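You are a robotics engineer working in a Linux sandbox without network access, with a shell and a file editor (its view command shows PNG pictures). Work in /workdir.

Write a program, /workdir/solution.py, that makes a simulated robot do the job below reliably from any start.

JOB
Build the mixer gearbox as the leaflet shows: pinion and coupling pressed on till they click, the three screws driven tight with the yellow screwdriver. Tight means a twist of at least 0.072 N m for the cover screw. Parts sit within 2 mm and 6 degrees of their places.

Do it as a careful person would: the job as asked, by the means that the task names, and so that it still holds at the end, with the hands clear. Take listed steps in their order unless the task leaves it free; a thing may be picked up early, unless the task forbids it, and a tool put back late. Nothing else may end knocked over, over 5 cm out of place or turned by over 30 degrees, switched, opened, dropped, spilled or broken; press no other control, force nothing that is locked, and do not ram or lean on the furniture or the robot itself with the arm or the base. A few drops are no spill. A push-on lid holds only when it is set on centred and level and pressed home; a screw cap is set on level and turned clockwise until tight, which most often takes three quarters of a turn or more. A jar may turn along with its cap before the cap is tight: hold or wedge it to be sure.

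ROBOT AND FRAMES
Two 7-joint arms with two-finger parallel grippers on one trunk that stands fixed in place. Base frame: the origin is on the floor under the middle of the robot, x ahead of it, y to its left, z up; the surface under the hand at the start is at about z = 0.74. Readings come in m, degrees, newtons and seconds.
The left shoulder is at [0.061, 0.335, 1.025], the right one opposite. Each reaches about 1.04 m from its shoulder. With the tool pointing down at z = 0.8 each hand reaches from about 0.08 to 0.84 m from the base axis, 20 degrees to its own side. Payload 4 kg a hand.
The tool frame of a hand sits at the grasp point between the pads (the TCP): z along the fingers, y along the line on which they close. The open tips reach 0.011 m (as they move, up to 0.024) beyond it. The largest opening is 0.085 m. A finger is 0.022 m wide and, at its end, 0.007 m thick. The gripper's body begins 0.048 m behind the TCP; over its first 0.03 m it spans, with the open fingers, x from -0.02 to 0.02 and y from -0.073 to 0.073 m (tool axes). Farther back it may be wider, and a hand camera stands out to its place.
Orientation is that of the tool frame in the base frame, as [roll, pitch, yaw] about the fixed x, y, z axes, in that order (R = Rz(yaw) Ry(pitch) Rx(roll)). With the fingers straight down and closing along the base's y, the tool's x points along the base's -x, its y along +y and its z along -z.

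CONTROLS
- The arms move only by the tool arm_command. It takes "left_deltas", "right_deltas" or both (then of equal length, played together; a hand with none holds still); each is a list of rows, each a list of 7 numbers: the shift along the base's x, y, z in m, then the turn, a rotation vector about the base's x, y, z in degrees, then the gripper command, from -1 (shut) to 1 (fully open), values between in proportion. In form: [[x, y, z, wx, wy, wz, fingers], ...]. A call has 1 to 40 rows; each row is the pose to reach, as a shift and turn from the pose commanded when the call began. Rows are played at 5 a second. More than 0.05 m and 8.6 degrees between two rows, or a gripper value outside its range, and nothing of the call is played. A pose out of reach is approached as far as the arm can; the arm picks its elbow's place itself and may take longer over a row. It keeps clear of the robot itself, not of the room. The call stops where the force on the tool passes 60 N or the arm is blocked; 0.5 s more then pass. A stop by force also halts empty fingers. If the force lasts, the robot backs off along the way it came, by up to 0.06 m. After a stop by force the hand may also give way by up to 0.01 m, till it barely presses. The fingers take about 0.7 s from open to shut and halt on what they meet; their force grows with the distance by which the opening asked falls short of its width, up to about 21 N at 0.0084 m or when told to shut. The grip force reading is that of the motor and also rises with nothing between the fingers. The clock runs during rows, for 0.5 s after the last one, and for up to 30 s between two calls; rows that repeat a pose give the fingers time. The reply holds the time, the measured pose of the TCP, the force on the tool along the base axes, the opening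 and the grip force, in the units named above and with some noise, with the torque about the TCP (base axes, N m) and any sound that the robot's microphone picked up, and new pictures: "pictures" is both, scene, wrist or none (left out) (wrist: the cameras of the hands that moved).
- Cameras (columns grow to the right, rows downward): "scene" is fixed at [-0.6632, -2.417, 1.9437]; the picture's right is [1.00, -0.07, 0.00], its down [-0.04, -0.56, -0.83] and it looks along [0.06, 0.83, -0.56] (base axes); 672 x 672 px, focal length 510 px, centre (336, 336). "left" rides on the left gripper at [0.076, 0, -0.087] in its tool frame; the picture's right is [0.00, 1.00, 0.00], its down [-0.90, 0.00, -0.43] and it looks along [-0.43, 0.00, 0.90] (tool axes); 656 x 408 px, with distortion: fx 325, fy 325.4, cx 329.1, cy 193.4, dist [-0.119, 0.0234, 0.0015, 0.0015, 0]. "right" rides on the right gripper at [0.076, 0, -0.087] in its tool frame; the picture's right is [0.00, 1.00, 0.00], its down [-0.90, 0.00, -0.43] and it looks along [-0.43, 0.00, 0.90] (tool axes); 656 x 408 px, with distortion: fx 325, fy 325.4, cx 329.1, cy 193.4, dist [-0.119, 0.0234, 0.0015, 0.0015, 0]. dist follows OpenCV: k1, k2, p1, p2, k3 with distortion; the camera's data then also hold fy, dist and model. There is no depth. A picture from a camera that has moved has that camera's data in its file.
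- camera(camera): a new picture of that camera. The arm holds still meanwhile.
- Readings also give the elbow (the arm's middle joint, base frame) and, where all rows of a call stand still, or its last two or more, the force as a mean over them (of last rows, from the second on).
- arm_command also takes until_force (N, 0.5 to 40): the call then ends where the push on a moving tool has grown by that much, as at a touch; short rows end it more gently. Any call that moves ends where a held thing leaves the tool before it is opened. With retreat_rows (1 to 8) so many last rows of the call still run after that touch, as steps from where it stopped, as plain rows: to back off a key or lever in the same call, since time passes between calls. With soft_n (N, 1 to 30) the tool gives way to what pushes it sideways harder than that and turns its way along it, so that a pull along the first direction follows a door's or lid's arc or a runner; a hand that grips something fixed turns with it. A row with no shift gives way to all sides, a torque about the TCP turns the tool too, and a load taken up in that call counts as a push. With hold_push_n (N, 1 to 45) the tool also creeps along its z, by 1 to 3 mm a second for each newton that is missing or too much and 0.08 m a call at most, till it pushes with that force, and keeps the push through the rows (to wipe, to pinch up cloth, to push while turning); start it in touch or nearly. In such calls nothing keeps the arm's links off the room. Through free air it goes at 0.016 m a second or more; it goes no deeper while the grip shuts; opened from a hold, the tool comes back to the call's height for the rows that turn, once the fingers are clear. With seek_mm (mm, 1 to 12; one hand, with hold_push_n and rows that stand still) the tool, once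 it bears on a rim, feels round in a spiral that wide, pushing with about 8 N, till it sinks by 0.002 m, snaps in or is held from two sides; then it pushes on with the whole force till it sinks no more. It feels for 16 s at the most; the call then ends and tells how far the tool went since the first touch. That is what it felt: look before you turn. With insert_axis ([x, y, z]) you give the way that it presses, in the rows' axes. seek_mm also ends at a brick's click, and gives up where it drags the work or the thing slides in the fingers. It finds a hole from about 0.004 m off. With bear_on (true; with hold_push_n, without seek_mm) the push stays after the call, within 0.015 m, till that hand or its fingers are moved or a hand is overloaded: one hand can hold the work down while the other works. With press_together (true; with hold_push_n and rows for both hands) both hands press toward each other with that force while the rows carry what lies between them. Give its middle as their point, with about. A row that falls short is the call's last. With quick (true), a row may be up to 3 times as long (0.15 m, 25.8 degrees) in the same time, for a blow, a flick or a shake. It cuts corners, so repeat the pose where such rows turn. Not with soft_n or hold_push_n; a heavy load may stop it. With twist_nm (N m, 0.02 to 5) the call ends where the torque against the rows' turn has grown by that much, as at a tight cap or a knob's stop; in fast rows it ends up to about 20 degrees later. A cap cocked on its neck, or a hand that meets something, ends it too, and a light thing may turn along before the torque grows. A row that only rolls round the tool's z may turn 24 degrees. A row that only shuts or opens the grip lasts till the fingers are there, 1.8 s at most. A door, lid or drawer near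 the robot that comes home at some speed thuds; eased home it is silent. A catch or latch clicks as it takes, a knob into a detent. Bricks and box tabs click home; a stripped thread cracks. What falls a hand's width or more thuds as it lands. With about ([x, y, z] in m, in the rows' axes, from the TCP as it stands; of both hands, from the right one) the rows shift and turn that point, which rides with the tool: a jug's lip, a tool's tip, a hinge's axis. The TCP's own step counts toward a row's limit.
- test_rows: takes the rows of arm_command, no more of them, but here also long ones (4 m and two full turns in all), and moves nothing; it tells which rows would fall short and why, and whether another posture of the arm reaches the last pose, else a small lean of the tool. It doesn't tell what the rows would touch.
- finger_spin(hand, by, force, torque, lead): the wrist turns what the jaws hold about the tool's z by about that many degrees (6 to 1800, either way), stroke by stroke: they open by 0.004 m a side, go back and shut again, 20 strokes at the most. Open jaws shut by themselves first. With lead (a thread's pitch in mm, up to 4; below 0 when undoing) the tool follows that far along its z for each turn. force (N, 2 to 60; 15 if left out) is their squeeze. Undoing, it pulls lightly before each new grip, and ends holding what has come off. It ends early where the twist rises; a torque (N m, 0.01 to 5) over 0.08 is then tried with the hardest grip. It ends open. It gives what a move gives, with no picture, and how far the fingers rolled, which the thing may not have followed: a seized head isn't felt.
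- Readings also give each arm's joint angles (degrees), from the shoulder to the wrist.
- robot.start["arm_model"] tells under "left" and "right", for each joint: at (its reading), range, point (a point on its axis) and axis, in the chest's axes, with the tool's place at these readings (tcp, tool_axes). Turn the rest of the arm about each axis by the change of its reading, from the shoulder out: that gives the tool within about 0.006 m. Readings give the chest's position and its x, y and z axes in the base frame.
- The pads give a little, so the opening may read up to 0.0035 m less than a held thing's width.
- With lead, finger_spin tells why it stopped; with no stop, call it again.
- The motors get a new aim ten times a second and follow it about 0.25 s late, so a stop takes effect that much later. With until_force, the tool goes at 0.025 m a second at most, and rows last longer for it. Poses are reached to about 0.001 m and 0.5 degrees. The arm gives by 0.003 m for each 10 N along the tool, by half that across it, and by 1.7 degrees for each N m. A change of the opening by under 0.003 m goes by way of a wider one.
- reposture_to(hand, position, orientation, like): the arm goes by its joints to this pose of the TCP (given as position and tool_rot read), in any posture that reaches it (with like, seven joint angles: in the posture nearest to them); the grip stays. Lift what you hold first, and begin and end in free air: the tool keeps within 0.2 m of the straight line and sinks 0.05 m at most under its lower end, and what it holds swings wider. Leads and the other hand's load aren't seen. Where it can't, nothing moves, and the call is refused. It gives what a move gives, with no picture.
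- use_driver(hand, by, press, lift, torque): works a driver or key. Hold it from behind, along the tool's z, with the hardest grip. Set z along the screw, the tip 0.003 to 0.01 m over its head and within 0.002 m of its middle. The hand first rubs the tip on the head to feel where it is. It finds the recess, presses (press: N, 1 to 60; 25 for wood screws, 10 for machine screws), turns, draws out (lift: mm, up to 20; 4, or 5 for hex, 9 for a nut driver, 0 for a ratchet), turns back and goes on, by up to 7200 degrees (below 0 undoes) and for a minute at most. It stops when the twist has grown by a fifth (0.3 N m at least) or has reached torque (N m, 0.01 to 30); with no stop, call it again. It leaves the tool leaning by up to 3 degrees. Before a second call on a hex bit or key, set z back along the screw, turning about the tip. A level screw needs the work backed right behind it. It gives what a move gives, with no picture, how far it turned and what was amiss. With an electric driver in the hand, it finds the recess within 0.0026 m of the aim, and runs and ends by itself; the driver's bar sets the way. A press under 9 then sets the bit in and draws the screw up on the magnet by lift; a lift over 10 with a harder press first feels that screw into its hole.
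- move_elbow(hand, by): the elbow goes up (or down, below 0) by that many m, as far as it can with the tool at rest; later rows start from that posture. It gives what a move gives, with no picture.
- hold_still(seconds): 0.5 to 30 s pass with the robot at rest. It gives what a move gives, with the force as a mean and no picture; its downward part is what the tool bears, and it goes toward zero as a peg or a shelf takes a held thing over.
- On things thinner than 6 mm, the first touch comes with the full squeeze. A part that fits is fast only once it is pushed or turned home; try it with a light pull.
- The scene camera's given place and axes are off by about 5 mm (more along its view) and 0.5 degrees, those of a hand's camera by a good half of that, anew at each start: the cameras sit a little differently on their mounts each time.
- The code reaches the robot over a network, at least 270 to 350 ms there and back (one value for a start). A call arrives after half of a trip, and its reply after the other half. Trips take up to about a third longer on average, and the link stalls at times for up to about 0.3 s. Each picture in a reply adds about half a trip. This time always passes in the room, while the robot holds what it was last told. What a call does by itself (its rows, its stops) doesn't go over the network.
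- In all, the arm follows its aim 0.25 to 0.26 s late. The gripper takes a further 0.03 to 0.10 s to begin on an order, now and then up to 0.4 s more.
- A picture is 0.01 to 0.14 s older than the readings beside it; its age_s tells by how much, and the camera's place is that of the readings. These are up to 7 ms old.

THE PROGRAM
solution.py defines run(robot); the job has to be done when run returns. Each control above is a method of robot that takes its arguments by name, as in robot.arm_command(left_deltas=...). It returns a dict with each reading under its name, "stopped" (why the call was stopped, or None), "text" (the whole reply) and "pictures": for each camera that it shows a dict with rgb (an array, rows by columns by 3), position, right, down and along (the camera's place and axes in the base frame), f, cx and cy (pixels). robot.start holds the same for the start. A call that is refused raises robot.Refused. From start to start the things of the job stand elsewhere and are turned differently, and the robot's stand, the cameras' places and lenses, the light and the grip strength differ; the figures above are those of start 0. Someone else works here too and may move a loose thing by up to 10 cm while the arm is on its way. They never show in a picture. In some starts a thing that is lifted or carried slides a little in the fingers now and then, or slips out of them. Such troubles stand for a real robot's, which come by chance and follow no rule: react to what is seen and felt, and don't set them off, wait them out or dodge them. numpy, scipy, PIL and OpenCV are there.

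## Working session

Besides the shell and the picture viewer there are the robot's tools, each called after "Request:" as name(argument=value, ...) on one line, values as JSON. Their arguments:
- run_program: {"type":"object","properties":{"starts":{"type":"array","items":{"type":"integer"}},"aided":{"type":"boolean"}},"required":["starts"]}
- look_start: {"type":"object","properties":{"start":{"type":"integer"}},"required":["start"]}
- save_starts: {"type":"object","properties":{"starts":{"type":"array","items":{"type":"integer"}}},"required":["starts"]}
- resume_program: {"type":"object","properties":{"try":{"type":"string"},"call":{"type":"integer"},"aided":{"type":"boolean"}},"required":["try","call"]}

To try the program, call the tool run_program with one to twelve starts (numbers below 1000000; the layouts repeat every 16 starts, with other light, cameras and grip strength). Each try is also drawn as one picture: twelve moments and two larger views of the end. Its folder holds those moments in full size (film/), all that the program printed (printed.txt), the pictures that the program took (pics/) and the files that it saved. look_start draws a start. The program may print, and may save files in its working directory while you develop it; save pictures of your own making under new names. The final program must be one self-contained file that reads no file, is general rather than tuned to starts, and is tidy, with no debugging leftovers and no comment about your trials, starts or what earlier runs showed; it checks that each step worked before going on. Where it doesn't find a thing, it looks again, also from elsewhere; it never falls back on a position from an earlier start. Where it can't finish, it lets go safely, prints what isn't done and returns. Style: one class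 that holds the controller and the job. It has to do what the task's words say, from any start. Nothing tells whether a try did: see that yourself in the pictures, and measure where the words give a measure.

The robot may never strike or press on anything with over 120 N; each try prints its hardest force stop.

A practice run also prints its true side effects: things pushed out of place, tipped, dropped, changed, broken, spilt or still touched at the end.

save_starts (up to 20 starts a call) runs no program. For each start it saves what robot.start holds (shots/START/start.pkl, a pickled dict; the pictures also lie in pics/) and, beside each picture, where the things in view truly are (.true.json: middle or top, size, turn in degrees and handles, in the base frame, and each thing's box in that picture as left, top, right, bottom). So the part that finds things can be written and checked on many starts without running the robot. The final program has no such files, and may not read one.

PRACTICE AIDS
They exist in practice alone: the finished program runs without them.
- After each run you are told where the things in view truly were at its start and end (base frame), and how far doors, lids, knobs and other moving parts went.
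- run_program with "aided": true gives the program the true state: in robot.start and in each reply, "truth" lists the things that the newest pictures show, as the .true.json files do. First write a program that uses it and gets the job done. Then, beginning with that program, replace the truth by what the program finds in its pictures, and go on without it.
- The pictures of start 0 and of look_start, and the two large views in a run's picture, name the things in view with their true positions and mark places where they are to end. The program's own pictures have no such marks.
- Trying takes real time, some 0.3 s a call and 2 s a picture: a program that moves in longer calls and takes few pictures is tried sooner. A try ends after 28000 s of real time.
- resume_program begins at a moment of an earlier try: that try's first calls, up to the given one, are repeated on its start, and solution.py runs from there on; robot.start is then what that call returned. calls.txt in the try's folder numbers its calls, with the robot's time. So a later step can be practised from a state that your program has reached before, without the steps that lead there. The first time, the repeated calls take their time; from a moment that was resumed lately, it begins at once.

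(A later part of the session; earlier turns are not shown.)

```bash
cd /workdir && cat src/g_job.py
```

```text
# ---------------------------------------------------------------- the controller and the job

class GearboxBuilder:
    ATTEMPTS = 6
    HOVER = 0.055
    POSTURES = {USUAL: 0, (0, True): 2, (45, True): 3, (45, False): 3}  # with what each costs in planning
    DRIVING_HAND, DRIVING_POSTURE = 'right', (80, True)
    STROKE, PRESS, TWIST = 100, 6, 0.1

    def __init__(self, robot):
        self.robot, self.reading = robot, dict(robot.start)
        self.aim = {hand: self.measured(hand) for hand in HANDS}
        self.heading = {hand: bearing(self.aim[hand][0] - shoulder(hand)) + 180 - SIDE[hand] * self.joints(hand)[6] for hand in HANDS}
        self.posture = dict.fromkeys(HANDS, USUAL)
        self.opening = dict.fromkeys(HANDS, FULLY_OPEN)
        self.holding = dict.fromkeys(HANDS)
        self.mounts = {hand: np.zeros(6) for hand in HANDS}
        self.bench = self.case = self.clutter = None
        self.ceiling = 0.885
        self.wanted = [seat.shape for seat in GEAR_TRAIN + SCREW_SEATS + [COUPLING_SEAT]] + [DRIVER]
        self.loose, self.mounted, self.struck, self.views = [], [], [], []

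    # ------------------------------------------------------------ moving

    def call(self, control, **arguments):
        self.reading.update(getattr(self.robot, control)(**arguments))

    def measured(self, hand):
        return (np.array(self.reading[hand + '_position']),
                Rotation.from_euler('xyz', self.reading[hand + '_tool_rot'], degrees=True).as_matrix())

    def joints(self, hand):
        return np.array(self.reading[hand + '_joint angles'])

    def swivel(self, hand):
        position, axes = self.measured(hand)
        _, up, out = elbow_frame(hand, position - WRIST_TO_TCP * axes[:, 2])
        upper_arm = self.reading[hand + '_elbow'] - shoulder(hand)
        return np.degrees(np.arctan2(upper_arm @ out, upper_arm @ up))

    def pose(self, hand):
        position, axes = self.aim[hand]
        heading = self.heading[hand] + wrap(bearing(axes[:, 1]) - 90 - self.heading[hand])
        return np.array([*position, heading, np.degrees(np.arctan2(-axes[:, 2] @ level(heading), -axes[2, 2]))])

    def miss(self, hand, pose):
        return np.linalg.norm(self.measured(hand)[0] - pose[:3])

    def fingers(self, hand):
        return 2 * self.opening[hand] / FULLY_OPEN - 1

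    def path(self, hand, stops, step=0.045):
        here, poses = self.pose(hand), []
        for stop in stops:
            way = stop - here
            count = int(max(np.linalg.norm(way[:3]) / step, np.hypot(*way[3:]) / 8)) + 1
            poses += [here + way * (i + 1) / count for i in range(count)] + [stop]
            here = stop
        return poses + [here]

    def play(self, paths, pictures='none', **options):
        """Moves the hands through their poses together. Returns False if they were stopped on the way."""
        count = max(map(len, paths.values()))
        for first in range(0, count, 40):
            rows = {}
            for hand, path in paths.items():
                position, axes = self.aim[hand]
                part = (path + path[-1:] * count)[first:min(first + 40, count)]
                turns = [Rotation.from_matrix(tool_axes(*pose[3:]) @ axes.T).as_rotvec(degrees=True) for pose in part]
                rows[hand + '_deltas'] = [[float(value) for value in (*(pose[:3] - position), *rotation, self.fingers(hand))]
                                          for pose, rotation in zip(part, turns)]
                self.aim[hand], self.heading[hand] = (part[-1][:3], tool_axes(*part[-1][3:])), part[-1][3]
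            self.call('arm_command', pictures=pictures if first + 40 >= count else 'none', **rows, **options)
            for hand in paths:
                if self.reading['stopped'] or self.miss(hand, self.pose(hand)) > 0.008:
                    self.resume(hand)
            if self.reading['stopped']:
                return False
        return True

    def resume(self, hand):
        """Takes the measured pose for the commanded one, after a call that ended in a place of its own."""
        self.aim[hand] = self.measured(hand)
        if self.posture[hand] == USUAL:
            self.heading[hand] = bearing(self.aim[hand][0] - shoulder(hand)) + 180 - SIDE[hand] * self.joints(hand)[6]

    def move(self, hand, *stops, step=0.045, **options):
        if not self.play({hand: self.path(hand, stops, step)}, **options):
            raise Trouble('the move was stopped: ' + self.reading['stopped'])

    def settle(self, hand, pose, tolerance):
        """Goes to the pose and corrects until the hand, or the foot of what it holds, is there within the tolerance."""
        point = self.holding[hand].held.foot if self.holding[hand] else np.zeros(3)
        for tries_left in range(6, -1, -1):
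            self.move(hand, pose, step=0.02)
            position, axes = self.measured(hand)
            error = position - pose[:3] + (axes - tool_axes(*pose[3:])) @ point
            if np.linalg.norm(error) < (tolerance if tries_left else 3 * MM):
                return
            self.aim[hand] = pose[:3] + 0.7 * error, self.aim[hand][1]
        raise Trouble('the hand does not get to its place')

    def push_down(self, hand, force, rows, **options):
        self.call('arm_command', hold_push_n=force, insert_axis=[0, 0, -1], **options,
                  **{hand + '_deltas': [[0, 0, 0, 0, 0, 0, self.fingers(hand)]] * rows})
        self.resume(hand)

    def set_fingers(self, hand, opening):
        self.opening[hand] = opening
        self.move(hand, self.pose(hand))

    def overhead(self, hand, pose):
        return overhead(pose, self.ceiling, self.holding[hand] and self.holding[hand].held)

    def reposture(self, hand, pose, posture):
        self.move(hand, raised(self.overhead(hand, self.pose(hand)), SWING))
        orientation = Rotation.from_matrix(tool_axes(*pose[3:])).as_euler('xyz', degrees=True)
        try:
            self.call('reposture_to', hand=hand, position=pose[:3].tolist(), orientation=orientation.tolist(),
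                      like=joint_angles(hand, pose, *posture)[0].tolist())
        except self.robot.Refused as refusal:
            raise Trouble(f'the arm cannot change its posture: {refusal}')
        self.posture[hand], self.heading[hand] = posture, pose[3]
        self.resume(hand)

    def tidy_posture(self, hand):
        """Brings the arm back to its usual posture if it has drifted from it. Tells whether it had."""
        q = self.joints(hand)
        drifted = self.posture[hand] != USUAL or q[1] < 0 or q[5] < 0 or abs(q[4]) > 120 or abs(self.swivel(hand)) > 65
        if drifted:
            home = np.array([0.52, 0.27 * SIDE[hand], 1.03])
            self.reposture(hand, hand_pose(hand, home, 180, 0), (15, False))
            self.posture[hand] = USUAL
        return drifted

    def travel(self, hand, pose, posture=USUAL):
        """Takes the hand to the pose over the top of everything, with the other one out of the way."""
        self.park(HANDS[hand == 'left'])
        here, above = self.pose(hand), self.overhead(hand, pose)
        if posture != USUAL:
            pose = pose + [0, 0, 0, 360 * round((here[3] - pose[3]) / 360), 0]
        way = pose - here
        if posture == self.posture[hand] and np.hypot(*way[:2]) < 0.012 and np.hypot(*way[3:]) < 6:
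            self.move(hand, pose)
        elif posture != USUAL:
            self.reposture(hand, raised(self.overhead(hand, pose), SWING), posture)
            self.move(hand, pose)
        else:
            self.tidy_posture(hand)
            self.move(hand, self.overhead(hand, self.pose(hand)), above)
            if self.tidy_posture(hand):
                self.move(hand, above)
            if self.miss(hand, above) > 0.01:
                raise Trouble('the place is out of reach')
            self.move(hand, pose)

    def park(self, hand):
        if self.miss(hand, PARKED[hand]) > 0.02:
            self.tidy_posture(hand)
            self.move(hand, self.overhead(hand, self.pose(hand)), hand_pose(hand, PARKED[hand], 180, 0))

    # ------------------------------------------------------------ looking

    def view(self, hand):
        return View(self.reading['pictures'][hand], self.mounts[hand], self.reading[hand + '_grip_width'])

    def look(self, hand):
        self.call('camera', camera=hand)
        return self.view(hand)

    def look_at(self, hand, target, distance, facing, lean):
        self.travel(hand, viewpoint(hand, target, distance, bearing(target - shoulder(hand)) + facing, lean))
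        return self.look(hand)

    def survey(self, centre, turned_by):
        """Pictures of the whole bench, taken with both hands side by side."""
        views = []
        for hand in HANDS:
            self.opening[hand] = FULLY_OPEN
            self.tidy_posture(hand)
        for x, y in ((-0.155, 0.3), (-0.155, 0.1), (0.04, 0.1), (0.04, 0.3)):
            stations = {hand: viewpoint(hand, centre + [x, y - 0.4 * (hand == 'right'), 0], 0.3, 180 - SIDE[hand] * turned_by, 25)
                        for hand in HANDS}
            paths = {hand: self.path(hand, [self.overhead(hand, self.pose(hand)), stations[hand]]) for hand in HANDS}
            if not self.play(paths, pictures='wrist'):
                raise Trouble('the survey was stopped: ' + self.reading['stopped'])
            views += [self.view(hand) for hand in HANDS]
        return views

    def find_bench(self):
        """Finds the board and the case, and learns from the holes in its posts how the cameras sit on the hands."""
        views = [View(self.robot.start['pictures']['scene'], np.zeros(6))] + [self.view(hand) for hand in HANDS]
        centre, yaw = find_board(views, BOARD_TOP, 2 * BOARD.corners.max(0)) or (np.array([0.57, 0, BOARD_TOP]), 0)
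        for turned_by in (0, 30):
            self.views = self.survey(centre, turned_by)
            centre, yaw = find_board(self.views, BOARD_TOP, 2 * BOARD.corners.max(0)) or (centre, yaw)
            guess = Thing(CASE, centre + CASE_ON_BOARD * level(yaw), turn(UP, yaw - 90))
            views = self.views + [self.look_at(hand, guess.foot + POST_TOP * MM * UP, 0.21, facing, lean)
                                  for hand in HANDS for facing, lean in ((70, 5), (180, 20), (290, 5))]
            self.case = fit_case(guess, views, 0.025, list(self.mounts.values()))
            if self.case:
                board = Thing(BOARD, self.case.foot - CASE_ON_BOARD * level(yaw) - BOARD.height * UP, self.case.axes @ turn(UP, 90))
                self.bench = Bench(refine(board, self.views, [self.case], 4 * MM), self.views)
                self.ceiling = self.bench.top + 0.13
                return
        raise Trouble('the gear case was not found')

    def fixed(self):
        return [self.case] + self.mounted

    def take_stock(self, afresh=True):
        """Lists the loose things that the latest survey shows; unless afresh, those that it confirms are kept."""
        known = [thing for thing in self.loose
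                 if not afresh and credible(rated(thing, best_views(self.views, thing.middle, 3), self.fixed()))]
        missing = Counter(self.wanted) - Counter(thing.shape for thing in known)
        self.loose = known + self.bench.find(missing, self.views, self.fixed() + known)
        self.clutter = self.bench.clutter(self.views, self.fixed() + self.loose)

    def pick_out(self, shape):
        """The loose thing of this shape; if there is none, the bench is looked over again, from other sides too."""
        for turned_by in (None, 0, 30, -30):
            if turned_by is not None:
                self.views = self.survey(self.bench.board.foot + BOARD.height * UP, turned_by)
                self.take_stock(afresh=turned_by != 0)
            things = [thing for thing in self.loose if thing.shape is shape]
            if things:
                return min(things, key=lambda thing: (self.doubts(thing), -thing.evidence))
        raise Missing(f'the {shape.name} was not found')

    def doubts(self, thing):
        """How often a thing of this shape at this place has come to nothing."""
        return sum(other.shape is thing.shape and np.linalg.norm(other.middle - thing.middle) < 0.008 for other in self.struck)

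    def strike(self, thing):
        self.loose.remove(thing)
        self.struck.append(thing)

    def relocate(self, thing, view):
        """The loose thing as a close picture shows it; it is struck off the list if it is not there any more."""
        others = [other for other in self.fixed() + self.loose if other is not thing]
        fit = refine(slide(thing, [view], level_shifts(6 * MM, 0.75 * MM), others), [view], others)
        if not credible(fit):
            self.strike(thing)
            raise Trouble(f'the {thing.shape.name} is not where it was seen')
        if thing.tilt > 1:
            views = [view] + best_views(self.views, thing.middle, 2)
            fit = refine(refine(thing, views, others), views, others)
        self.loose[self.loose.index(thing)] = fit
        return fit

    # ------------------------------------------------------------ handling

    def planner(self, shape, without=None):
        things = [thing for thing in self.fixed() + self.loose if thing is not without]
        return Planner(Relief(self.bench, things, self.clutter), self.ceiling, {hand: self.pose(hand) for hand in HANDS},
                       {(0, True): 0, (20, True): 0} if shape is DRIVER else self.POSTURES)

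    def plan(self, thing, goal):
        """A plan for taking the thing to the goal, or else to a free spot where it stands upright."""
        planner = self.planner(thing.shape, thing)
        if thing.shape is DRIVER:
            plan = planner.borrow(self.DRIVING_HAND, thing)
        else:
            direct = thing.tilt < (20 if thing.shape is COVER else 1) or thing.shape is SCREW
            plan = direct and planner.plan(thing, [goal]) or planner.plan(thing, planner.resting_places(thing.shape, goal.axes), True)
        if not plan:
            self.strike(thing)
            raise Trouble(f'there is no way to grip the {thing.shape.name}')
        return plan

    def fetch(self, shape, goal=None):
        """Picks up a thing, a part for its goal, and returns the plan that it was gripped for."""
        thing = self.pick_out(shape)
        plan = self.plan(thing, goal)
        for _ in range(3):
            take = plan.take
            self.opening[take.hand] = min(take.opening + 0.02, FULLY_OPEN)
            self.travel(take.hand, raised(take.pose, self.HOVER), take.posture)
            thing = self.relocate(thing, self.look(take.hand))
            plan = self.plan(thing, goal)
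            if plan.take.hand == take.hand and abs(wrap(plan.take.pose[3] - take.pose[3])) < 25:
                break
        self.grasp(plan.take, plan.grip, thing)
        return plan

    def grasp(self, take, grip, thing):
        hand, clear = take.hand, thing.placed(thing.shape.corners)[:, 2].max() + 0.028 - take.pose[2]
        self.opening[hand] = take.opening
        self.travel(hand, raised(take.pose, self.HOVER), take.posture)
        pose = np.array([*take.pose[:3], *self.pose(hand)[3:]])
        self.settle(hand, raised(pose, min(clear, 0.03)), (take.opening - grip.width) / 6)
        self.loose.remove(thing)
        if not self.play({hand: self.path(hand, [pose], 0.008)}, until_force=5) and self.miss(hand, pose) > 2.5 * MM:
            raise Trouble(f'the fingers met something beside the {thing.shape.name}')
        self.set_fingers(hand, 0)
        position, axes = self.measured(hand)
        foot = (grip.foot - position) @ axes
        self.holding[hand] = replace(grip, held=replace(grip.held, foot=np.array([foot[0], grip.held.foot[1], foot[2]])))
        self.check_grip(hand)
        self.move(hand, raised(pose, 0.02), self.overhead(hand, raised(pose, 0.02)))
        self.check_grip(hand)

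    def check_grip(self, hand):
        grip = self.holding[hand]
        if not -4.5 * MM < self.reading[hand + '_grip_width'] - grip.width < 3.5 * MM:
            raise Trouble(f'the {grip.held.shape.name} is not in the fingers as it should be')

    def in_hand(self, hand):
        """The held thing, where it is in the room."""
        position, axes = self.measured(hand)
        held = self.holding[hand].held
        return replace(held, foot=position + axes @ held.foot, axes=axes @ held.axes)

    def release(self, hand):
        self.set_fingers(hand, self.holding[hand].width + 6 * MM)
        self.holding[hand] = None
        self.move(hand, raised(self.pose(hand), 0.02), step=0.01)
        self.move(hand, self.overhead(hand, self.pose(hand)))

    def set_down(self, put, goal):
        """Stands the held part on the board."""
        self.travel(put.hand, raised(put.pose, 0.02), put.posture)
        self.check_grip(put.hand)
        self.play({put.hand: self.path(put.hand, [raised(self.pose(put.hand), -0.023)], 0.003)}, until_force=1.5)
        stood = self.in_hand(put.hand)
        self.release(put.hand)
        self.loose.append(replace(goal, foot=np.array([*stood.foot[:2], goal.foot[2]]), axes=turn(UP, bearing(stood.axes[:, 0]))))

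    def goal(self, seat):
        return Thing(seat.shape, self.case.placed(np.array([*seat.xy, seat.height]) * MM), self.case.axes)

    def insert(self, put, seat):
        """Feels the held part onto its seat and presses it home."""
        hand, orientation, lift = put.hand, put.pose[3:], (seat.entry - seat.height + 2) * MM
        self.travel(hand, raised(put.pose, lift + 0.012), put.posture)
        orientation = self.pose(hand)[3:]
        for seek in (3, 4, 5):
            self.check_hold(hand)
            goal = self.goal(seat)
            pose = np.array([*goal.foot - tool_axes(*orientation) @ self.holding[hand].held.foot, *orientation])
            self.settle(hand, raised(pose, lift), 0.6 * MM)
            self.push_down(hand, seat.push, 5, seek_mm=seek)
            self.check_grip(hand)
            if 'snap' in self.reading['text'] if seat.clicks else self.in_hand(hand).foot[2] - goal.foot[2] < 1.5 * MM:
                return
            self.move(hand, raised(self.pose(hand), 0.004), step=0.002)
            self.move(hand, raised(self.pose(hand), pose[2] + lift + 0.012 - self.pose(hand)[2]), step=0.01)
        raise Trouble(f'the {seat.shape.name} does not go onto its seat')

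    def check_hold(self, hand):
        self.check_grip(hand)
        self.look(hand)

    def inspect(self, hand, seat):
        """Checks that the part sits on its seat, and where the case stands now."""
        self.opening[hand] = FULLY_OPEN
        view = self.look_at(hand, self.case.foot + 0.08 * UP, 0.2, 180, 15)
        self.mounted.append(self.goal(seat))
        self.wanted.remove(seat.shape)

    def recover(self):
        """Gets the hands free and up: what one still holds is stood on the board."""
        for hand in HANDS:
            self.move(hand, self.overhead(hand, self.pose(hand)), step=0.015)
            if self.holding[hand] and self.reading[hand + '_grip_width'] > 3 * MM:
                found = self.planner(self.holding[hand].held.shape).rest(hand, self.holding[hand], self.case.axes)
                if found:
                    self.set_down(*found)
            self.holding[hand] = None

    def mount(self, seat):
        for _ in range(self.ATTEMPTS):
            try:
                goal = self.goal(seat)
                plan = self.fetch(seat.shape, goal)
                if plan.goal is not goal:
                    self.set_down(plan.put, plan.goal)
                    continue
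                self.insert(plan.put, seat)
                self.release(plan.put.hand)
                self.inspect(plan.put.hand, seat)
                return
            except Trouble as trouble:
                print(f'{seat.shape.name}: {trouble}')
                self.recover()
                if isinstance(trouble, Missing):
                    break
        raise Trouble(f'the {seat.shape.name} is not mounted')

    # ------------------------------------------------------------ driving the screws

    def driving_pose(self, hand, tip, heading):
        """The pose in which the held screwdriver stands upright with its tip at this place."""
        held = self.holding[hand].held
        lean = np.degrees(np.arctan2(held.axis[0], -held.axis[2]))
        heading = self.heading[hand] + wrap(heading - self.heading[hand])
        return np.array([*tip - tool_axes(heading, lean) @ held.foot, heading, lean])

    def sight_bit(self, hand):
        """Two points of the line on which the camera shows the tip of the held screwdriver, as a point and a way."""
        view, driver = self.look(hand), self.in_hand(hand)
        ring = driver.placed([0, 0, DRIVER.prisms[0][2]])
        mark = ring + 2.4 * MM * unit(np.cross(driver.axis, np.cross(view.place - ring, driver.axis)))
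        pixel = find_bit(view, view.project(mark), 14)
        if pixel is None:
            raise Trouble('the screwdriver has shifted in the fingers')
        return view.place + driver.foot - mark, view.ray(pixel)

    def correct_bit(self, hand, tip):
        """Notes that the tip of the held screwdriver is at this place; the handle stays between the pads."""
        (position, axes), held = self.measured(hand), self.holding[hand].held
        foot = (tip - position) @ axes
        swing = np.cross(held.axis, unit(held.foot - held.axis * (held.axis @ held.foot) - foot))
        self.holding[hand].held = replace(held, foot=foot, axes=Rotation.from_rotvec(swing).as_matrix() @ held.axes)

    def gauge_bit(self, hand, seat, heading):
        """Finds the tip by resting it on the cover beside the screw."""
        spot = self.case.placed(np.array([*0.8 * seat.xy, POST_TOP + 4]) * MM)
        self.travel(hand, self.driving_pose(hand, spot + 0.008 * UP, heading), self.DRIVING_POSTURE)
        self.push_down(hand, 3, 8)
        eye, ray = self.sight_bit(hand)
        self.correct_bit(hand, eye + ray * (spot - eye)[2] / ray[2])
        self.move(hand, raised(self.pose(hand), 0.016))

    def lower_elbow(self, hand):
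        if self.swivel(hand) < self.DRIVING_POSTURE[0] - 15:
            elbow = joint_angles(hand, self.pose(hand), *self.DRIVING_POSTURE)[1]
            self.call('move_elbow', hand=hand, by=float(elbow[2] - self.reading[hand + '_elbow'][2]))

    def stroke(self, hand, recess, heading):
        """Sets the bit into the recess and turns. Returns where the tip then is and whether the twist stopped it."""
        self.settle(hand, self.driving_pose(hand, recess + 0.006 * UP, heading), 0.7 * MM)
        self.push_down(hand, self.PRESS, 4)
        poses = [swung(self.pose(hand), recess, -angle) for angle in np.linspace(0, self.STROKE, 14)[1:]]
        self.play({hand: poses}, hold_push_n=self.PRESS, insert_axis=[0, 0, -1], twist_nm=self.TWIST)
        stopped = self.reading['stopped'] or ''
        self.resume(hand)
        eye, ray = self.sight_bit(hand)
        tip = self.in_hand(hand).foot
        seated = abs(tip[2] - recess[2]) < 2.5 * MM and np.linalg.norm(np.cross(recess - eye, ray)) < 2.5 * MM
        tip = eye + ray * (ray @ ((recess + tip) / 2 - eye if seated else tip - eye))
        self.correct_bit(hand, tip)
        self.note_stroke(hand, recess, tip, seated, stopped)
        self.move(hand, raised(self.pose(hand), recess[2] + 0.007 - tip[2]))
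        return tip if seated else None, 'twist' in stopped

    def drive(self, hand, seat):
        """Drives a screw in, stroke by stroke, until it withstands the twist twice in a row."""
        recess = self.goal(seat).placed([0, 0, SCREW.height - 3 * MM])
        heading = bearing(recess - shoulder(hand)) + self.STROKE / 2
        self.gauge_bit(hand, seat, heading)
        stops = 0
        for _ in range(40):
            self.move(hand, self.driving_pose(hand, recess + 0.008 * UP, heading))
            self.lower_elbow(hand)
            tip, stopped = self.stroke(hand, recess, heading)
            if tip is not None:
                recess[2] += 0.4 * (tip[2] - recess[2]) - 0.12 * MM
                stops = stops + 1 if stopped else 0
            if stops == 2:
                return
        raise Trouble('a screw does not get tight')

    def put_back(self, plan):
        """Lays the screwdriver down where it lay."""
        hand, held, place = plan.take.hand, self.holding[plan.take.hand].held, plan.goal
        heading, lean = bearing(place.axis), place.tilt + np.degrees(np.arctan2(held.axis[0], -held.axis[2]))
        pose = hand_pose(hand, place.foot - tool_axes(heading, lean) @ held.foot, heading, lean, True)
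        self.set_down(replace(plan.put, pose=pose), place)

    def tighten(self):
        plan = self.fetch(DRIVER)
        hand = plan.take.hand
        self.move(hand, self.overhead(hand, np.array([*self.pose(hand)[:4], -20])))
        for seat in SCREW_SEATS:
            self.drive(hand, seat)
        self.put_back(plan)

    # ------------------------------------------------------------ the job

    def build(self):
        self.find_bench()
        self.take_stock()
        for seat in GEAR_TRAIN + SCREW_SEATS:
            self.mount(seat)
        self.tighten()
        self.mount(COUPLING_SEAT)
        for hand in HANDS:
            self.park(hand)


def run(robot):
    GearboxBuilder(robot).build()
```

```bash
cd /workdir && cat src/f_plan.py src/d_parts.py
```

```text
# ---------------------------------------------------------------- planning grips

def filled(corners, spacing):
    """Points all through a box with these eight corners: two quadrangles, one above the other."""
    box = corners.reshape(2, 4, 3)[:, [0, 1, 3, 2]].reshape(2, 2, 2, 3)
    for axis in range(3):
        count = int(np.linalg.norm(np.diff(box, axis=axis), axis=-1).max() / spacing) + 2
        box = np.linspace(box.take(0, axis), box.take(1, axis), count, axis=axis)
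    return box.reshape(-1, 3)


@lru_cache(maxsize=None)
def hand_underside(lean, opening_mm):
    """The lowest points of the hand, from the TCP, at heading 0."""
    body = [((-40, 40), (-40, 40), (-150, -72)), ((59, 100), (-15, 15), (-130, -69)), ((-56, -33), (-19, 19), (-118, -82)),
            ((-52, 83), (-53, 53), (-175, -127)), ((-52, 52), (-52, 52), (-370, -150))]
    points = [filled(box, 3 * MM) for box in finger_boxes(opening_mm * MM)]
    points += [filled(np.array([(x, y, z) for x in xs for y, z in rectangle(*ys, *zs)]) * MM, 7 * MM) for xs, ys, zs in body]
    points = np.vstack(points) @ tool_axes(0, lean).T
    points = points[np.argsort(points[:, 2])]
    size = np.where(np.linalg.norm(points, axis=1, keepdims=True) < 0.04, 1.5 * MM, 5 * MM)
    return points[np.unique((np.round(points[:, :2] / size) * size) @ [1, 1e4], return_index=True)[1]]


def tops(thing, points):
    """The height of the thing's top over these points; 0 beside it."""
    shares = thing.shape.entries(thing.local(points * [1, 1, 0] + UP), -thing.axes[2])
    return np.maximum(1 - shares.min(-1), 0)


class Relief:
    """The heights of all that is on the bench, grown by several margins, for keeping the hand clear of it."""
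    MARGINS = (1, 2, 4, 8)

    def __init__(self, bench, things, clutter):
        self.bench, self.grid = bench, level_grid(bench.board.foot, 0, (0.4, 0.6), MM)
        behind = bench.board.local(self.grid)[..., 0] - bench.half[0] - 0.02
        leaflet = bench.board.foot[2] + np.minimum(behind * np.tan(np.radians(62)), 0.28)
        heights = np.where(behind > 0, leaflet, 0)
        heights[self.cells(clutter)] = bench.top + 0.0105
        for thing in things:
            rows, columns = self.cells(thing.placed(thing.shape.corners))
            window = np.s_[rows.min():rows.max() + 1, columns.min():columns.max() + 1]
            heights[window] = np.maximum(heights[window], tops(thing, self.grid[window]))
        self.taken = heights > 0
        ground = bench.ground(self.grid) + 1.3 * MM
        self.layers = [cv2.dilate(np.maximum(ground, heights + min(margin, 3) * MM).astype(np.float32),
                                  cv2.getStructuringElement(cv2.MORPH_ELLIPSE, (2 * margin + 1,) * 2)) for margin in self.MARGINS]

    def cells(self, points):
        return tuple(np.clip(((points[..., i] - self.grid[0, 0, i]) / MM + 0.5).astype(int), 0, self.grid.shape[i] - 1) for i in (0, 1))

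    def room(self, positions, headings, lean, opening):
        """How many of the margins the hand keeps at each of these places."""
        axes = np.stack([level(headings), level(headings + 90), UP + 0 * positions], 1)
        points = positions[:, None] + hand_underside(round(lean), round(opening / MM)) @ axes
        near = points[..., 2] < self.layers[-1][self.cells(points)]
        owners, points = np.nonzero(near)[0], points[near]
        return sum(np.bincount(owners, points[:, 2] < layer[self.cells(points)], len(headings)) == 0 for layer in self.layers)

    def free_spots(self, radius, count):
        """Places on the board with most room round them."""
        free = self.bench.on_board(self.grid) & ~self.taken
        space = np.minimum(cv2.distanceTransform(free.astype(np.uint8), cv2.DIST_L2, 5) * MM, radius + 0.04)
        score = space - 0.05 * np.linalg.norm(self.grid[..., :2] - (0.47, 0), axis=-1)
        spots = []
        for _ in range(count):
            best = np.unravel_index(score.argmax(), score.shape)
            if space[best] > radius + 0.01:
                spots.append(np.array([*self.grid[best][:2], self.bench.top]))
            score[np.linalg.norm(self.grid - self.grid[best], axis=-1) < 0.09] = -1
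        return spots


@dataclass
class Grip:
    """A way to hold a thing: held is the thing in tool axes, foot its place and pitch its tilt about the jaws' line."""
    held: Thing
    foot: np.ndarray
    width: float
    headings: np.ndarray
    lean: float
    pitch: float
    cost: float


@dataclass
class Reach:
    """A pose of a hand, with the posture and the opening that go with it."""
    hand: str
    pose: np.ndarray
    posture: tuple
    opening: float
    cost: float


@dataclass
class Plan:
    grip: Grip
    take: Reach
    put: Reach
    goal: Thing


def handle_grips(driver):
    """Grips on the screwdriver's handle, slanting so that the hand camera sees the bit and the arm reaches far."""
    heading, lean = bearing(driver.axis), driver.tilt - 31
    axes = tool_axes(heading, lean)
    for cost, (along, above) in enumerate(product((160, 152, 168), (6, 7.5, 9, 11))):
        position = driver.placed([0, 0, along * MM]) + above * MM * UP
        held = Thing(DRIVER, (driver.foot - position) @ axes, axes.T @ driver.axes)
        yield Grip(held, driver.foot, 0.033, np.array([heading]), lean, driver.tilt, cost / 2)


def grips(thing):
    """The ways to grip the thing as it stands or lies, the most promising first."""
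    shape, found = thing.shape, []
    if shape is DRIVER:
        return list(handle_grips(thing))
    if shape.flats and thing.tilt < 20:
        choices = [np.array([bearing(thing.axes @ level(flat)) - 90]) for flat in shape.flats]
    elif thing.tilt < 1:
        choices = [np.arange(0.0, 360, 10)]
    else:
        choices = [np.array([bearing(thing.axis) + half]) for half in (0, 180)]
    for headings in choices:
        out, across = level(headings[0]), level(headings[0] + 90)
        squared = thing.moved(0, turn(out, np.degrees(np.arcsin(thing.axis @ across))))
        pitch = np.degrees(np.arctan2(squared.axis @ out, squared.axis[2]))
        leans = [lean for lean in range(-30, 66, 5) if -35 < lean - pitch < 96 and (thing.tilt > 20 or abs(lean) <= 30)]
        for rank, (low, high) in enumerate(shape.holds):
            extent = shape.corners[np.isclose(shape.corners[:, 2], high)] @ (across @ squared.axes)
            width, tip = np.ptp(extent), finger_tip(np.ptp(extent))
            ledge = np.hypot(*shape.corners[shape.corners[:, 2] <= low + 1e-6, :2].T).max() > width / 2 + 1.5 * MM + 0.004 * (shape is COUPLING)
            band = squared.placed(np.outer(np.linspace(low, high, 12), UP)) + across * (extent.max() + extent.min()) / 2
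            pad = np.array([(x, 0, z) for x in (-0.011, 0.011) for z in (tip, tip - 0.038)])
            for lean, side, depth in product(leans, (0, -4, 4, -7.5, 7.5), (-2, 0, 1, 2, 3, 4, 5, 6.5, 8)):
                axes = tool_axes(headings[0], lean)
                position = band.mean(0) - axes @ [side * MM, 0, tip - depth * MM]
                on_pad = (band - position) @ axes
                contact = ramp(np.minimum(0.011 - abs(on_pad[:, 0]), tip - on_pad[:, 2]), 0, 2.5 * MM).mean()
                if contact * (high - low) < 2.5 * MM or ledge and squared.local(position + pad @ axes.T)[:, 2].min() < low + 1.2 * MM:
                    continue
                cost = (4 * max(0, 1 - contact * max(1, (high - low) / 0.009)) + (abs(lean) + abs(lean - pitch)) / 25
                        + abs(side) / 10 + abs(depth - 4.9) / 20 + rank)
                held = Thing(shape, (squared.foot - position) @ axes, axes.T @ squared.axes)
                found.append(Grip(held, squared.foot, width, headings, lean, pitch, cost))
    return sorted(found, key=lambda grip: grip.cost)


def overhead(pose, ceiling, held=None):
    """The pose, raised if need be until the hand and what it holds are above the ceiling."""
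    lean = pose[..., 4].flat[0]
    lowest = hand_underside(round(lean), 0)[:, 2].min()
    if held:
        lowest = min(lowest, (held.placed(held.shape.corners) @ tool_axes(0, lean)[2]).min())
    return raised(pose, np.maximum(0, ceiling - lowest - pose[..., 2]))


class Planner:
    """Chooses hand, grip and poses for taking a thing from where it lies to one of some goals."""
    CROWDING = np.array([np.inf, 3, 1.5, 0.5, 0])
    TAKING = {7 * MM: 0, 4.5 * MM: 0.5, 3 * MM: 1.5}
    PUTTING = {3 * MM: 0}

    def __init__(self, relief, ceiling, poses, postures):
        self.relief, self.ceiling, self.poses, self.postures, self.strains = relief, ceiling, poses, postures, {}

    def strain(self, hand, positions, headings, lean, held):
        """What these poses cost the arm in each of the postures."""
        poses, other = hand_pose(hand, positions, headings, lean), HANDS[hand == 'left']
        wrists = positions - WRIST_TO_TCP * tool_axes(headings, lean)[..., 2]
        apart = np.min([np.linalg.norm((points - PARKED[other])[:, :2], axis=1) for points in (positions, wrists)], axis=0)
        effort = abs(poses[:, 3] - self.poses[hand][3]) / 400 + np.linalg.norm(positions - self.poses[hand][:3], axis=1)
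        costs = []
        for posture, extra in self.postures.items():
            high = raised(overhead(poses, self.ceiling, held), 0 if posture == USUAL else SWING)
            slack = ease(hand, np.stack([poses, high]), posture).min(0)
            costs.append(np.where((slack > 0) & (apart > 0.27), 2 * ramp(slack, 20, 0) + effort + extra, np.inf))
        return np.array(costs)

    def reaches(self, grip, foot, headings, lean, gaps, limits):
        """For each hand, the best way within its limit to hold the thing with its foot at this place."""
        positions = foot - tool_axes(headings, lean) @ grip.held.foot
        key = (*np.round(foot, 2), headings[0], len(headings), lean, grip.width)
        if key not in self.strains:
            self.strains[key] = {hand: self.strain(hand, positions, headings, lean, grip.held) for hand in HANDS}
        strains = self.strains[key]
        tried = np.any([strains[hand].min(0) < limit for hand, limit in limits.items()], axis=0)
        crowding = np.full((len(gaps), len(headings)), np.inf)
        if tried.any():
            room = self.relief.room(positions[tried], headings[tried], lean, grip.width)
            tried[tried], room = room > 0, room[room > 0]
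            for row, (gap, extra) in zip(crowding, gaps.items()):
                opened = self.relief.room(positions[tried], headings[tried], lean, grip.width + 2 * gap)
                row[tried] = self.CROWDING[np.minimum(room, opened)] + extra
        best = {}
        for hand, limit in limits.items():
            costs = strains[hand].min(0) + crowding.min(0)
            i = costs.argmin()
            if costs[i] < limit:
                best[hand] = Reach(hand, hand_pose(hand, positions[i], headings[i], lean), list(self.postures)[strains[hand][:, i].argmin()],
                                   grip.width + 2 * list(gaps)[crowding[:, i].argmin()], costs[i])
        return best

    def puts(self, grip, goal, loosely, limits):
        """The ways to bring the gripped thing to the goal; loosely, it may be set down with some tilt left."""
        lean, foot, shape = grip.lean - grip.pitch, goal.foot, goal.shape
        spare = lean - np.clip(lean, -30, 65) if loosely else 0
        if abs(spare) > shape.steady:
            return {}
        if loosely:
            foot = foot - UP * (shape.corners @ (tool_axes(0, lean - spare) @ grip.held.axes)[2]).min()
        headings = np.arange(0.0, 360, 10)
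        if shape is COVER:
            headings = np.array([bearing(goal.axes[:, 0]) - bearing(tool_axes(0, lean) @ grip.held.axes[:, 0])])
        extra = abs(spare) / 6
        found = self.reaches(grip, foot, headings, lean - spare, self.PUTTING, {hand: limit - extra for hand, limit in limits.items()})
        return {hand: replace(reach, cost=reach.cost + extra) for hand, reach in found.items()}

    def resting_places(self, shape, axes):
        return [Thing(shape, spot, axes) for spot in self.relief.free_spots(shape.radius, 5)]

    def rest(self, hand, grip, axes):
        """The best way to set down what the hand holds, and where; None if there is none."""
        ways = [(put, goal) for goal in self.resting_places(grip.held.shape, axes)
                for put in self.puts(grip, goal, True, {hand: 30}).values()]
        return min(ways, key=lambda way: way[0].cost, default=None)

    def borrow(self, hand, tool):
        """A plan for this hand to take a tool and to put it back where it lay."""
        plans = [Plan(grip, take, take, tool) for grip in grips(tool)
                 for take in self.reaches(grip, grip.foot, grip.headings, grip.lean, self.TAKING, {hand: 30}).values()]
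        return min(plans, key=lambda plan: plan.grip.cost + plan.take.cost, default=None)

    def plan(self, thing, goals, loosely=False):
        best, limit = None, 30
        for grip in grips(thing):
            if grip.cost > limit:
                break
            takes = self.reaches(grip, grip.foot, grip.headings, grip.lean, self.TAKING, dict.fromkeys(HANDS, limit - grip.cost))
            for goal in goals if takes else ():
                limits = {hand: limit - grip.cost - take.cost for hand, take in takes.items()}
                for hand, put in self.puts(grip, goal, loosely, limits).items():
                    if grip.cost + takes[hand].cost + put.cost < limit:
                        best, limit = Plan(grip, takes[hand], put, goal), grip.cost + takes[hand].cost + put.cost - 0.2
        return best


# ---------------------------------------------------------------- the kit

def bored(height, radius=3.1):
    return [(0, 0, 0, radius, -1), (0, 0, height, radius, 1)]


def turned(*steps):
    """The prisms of a turned part, from its radii and the heights at which they end."""
    lows = [0] + [high for _, high in steps]
    return [(disc(radius), low, high) for (radius, high), low in zip(steps, lows)]


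PINION = Shape('pinion', 'brass', turned((8, 8), (6, 18)), bored(18), holds=[(8, 18)], tilts=[95], steady=25, grain=0.7)
WHITE_GEAR = Shape('white gear', 'white', turned((21.8, 8), (8, 17.5)), bored(17.5), holds=[(0, 8), (8, 17.5)],
                   tilts=[18, 36, 145], steady=15, grain=1.1)
BLUE_GEAR = Shape('blue gear', 'blue', turned((6.5, 8.5), (23.8, 16.5), (9, 26.5)), bored(26.5),
                  holds=[(8.5, 16.5), (16.5, 26.5)], tilts=[14, 28, 45, 145], steady=8, grain=1.1)
BLACK_GEAR = Shape('black gear', 'black', turned((8.75, 17.5), (26.8, 25.5), (6, 42.5), (4, 51.5)),
                   holds=[(17.5, 25.5), (25.5, 42.5)], tilts=[18, 36, 52, 130], steady=6, grain=1.1)
LONG_BUSH = Shape('long bush', 'brass', turned((6.15, 18.5)), bored(18.5), holds=[(0, 18.5)], tilts=[90], steady=15)
SHORT_BUSH = Shape('short bush', 'brass', turned((6.15, 9.5)), bored(9.5), holds=[(0, 9.5)], tilts=[90], steady=28)
BEARING = Shape('bearing', 'red', turned((14, 10)), bored(10, 6) + bored(10, 8.5) + bored(10, 11.3), holds=[(0, 10)],
                tilts=[35, 90], steady=35)
COUPLING = Shape('coupling', 'slate', [(disc(10.75), 0, 10), (rounded_triangle(9.2, 5.8), 10, 20.5)], bored(20.5, 4),
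                 holds=[(10, 20.5)], flats=range(0, 360, 60), tilts=[90], steady=22)
SCREW = Shape('screw', 'steel', turned((2.35, 13.5), (4.1, 17.3)), [(0, 0, 17.3, 2.75, 1)], holds=[(13.5, 17.3)],
              tilts=[81], spacing=1.5)
COVER = Shape('cover', 'pale', [(rectangle(-85, 85, -44, 44), 0, 4), (rectangle(-42, 25, 15, 19.5), 4, 15.5),
                                (rectangle(-42, 25, -19.5, -15), 4, 15.5)],
              [(x, y, 4, radius, 1) for x, y, radius in
               ((-75, 0, 2.75), (-22, 0, 3.5), (10, 0, 3.5), (46, 0, 6.5), (69.5, 34, 2.75), (69.5, -34, 2.75))],
              holds=[(4, 15.5)], flats=(90, 270), spacing=4)
DRIVER = Shape('screwdriver', 'brass', turned((2.9, 14.5), (3, 102), (13, 126.5), (16, 190), (15.9, 201)), grain=0.8, spacing=3)
STUD = Shape('flat screw of the board', 'steel', turned((4.3, 1)))
BOARD = Shape('board', 'green', [(rectangle(-164, 164, -379, 379), 0, 14)], spacing=12)

BOARD_TOP = 0.754
CASE_ON_BOARD = 0.0256  # from the board's middle to the sockets for the case
SHAFTS = np.array([[-52, 0], [-22, 0], [10, 0], [46, 0]])
POSTS = np.array([[-75, 0], [69.5, 34], [69.5, -34]])
POST_TOP = 92.5
CASE = Shape('case', 'steel', [(rectangle(-85, 85, -45, 45), 0, 54)]
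             + [(disc(10, x, y), 0, 12) for x in (-82, 82) for y in (-35, 35)]
             + [(disc(3, *xy), 54, top) for xy, top in zip(SHAFTS, (69, 96, 96, 75))]
             + [(disc(6.5, *xy), 54, POST_TOP) for xy in POSTS], spacing=8)


@dataclass(frozen=True)
class Seat:
    """Where a part goes, in the case's frame (mm): entry is the top of what it slides over, push the force for it."""
    shape: Shape
    xy: tuple
    height: float
    entry: float
    push: float = 8
    clicks: bool = False


GEAR_TRAIN = [Seat(PINION, SHAFTS[0], 56, 69, 25, True), Seat(WHITE_GEAR, SHAFTS[1], 56, 96), Seat(BLUE_GEAR, SHAFTS[2], 56, 96),
              Seat(BLACK_GEAR, SHAFTS[3], 56, 75), Seat(LONG_BUSH, SHAFTS[1], 73.5, 96), Seat(SHORT_BUSH, SHAFTS[2], 82.5, 96),
              Seat(BEARING, SHAFTS[3], 82, 107.5), Seat(COVER, (0, 0), 92.5, 107.5, 6)]
SCREW_SEATS = [Seat(SCREW, post, 88, 96.5, 3) for post in POSTS]
COUPLING_SEAT = Seat(COUPLING, SHAFTS[3], 98.5, 107.5, 25, True)
KINDS = ((COVER,), (DRIVER,), (BLUE_GEAR,), (WHITE_GEAR,), (BLACK_GEAR,), (BEARING,),
         (PINION, LONG_BUSH, SHORT_BUSH), (COUPLING,), (SCREW,))
```

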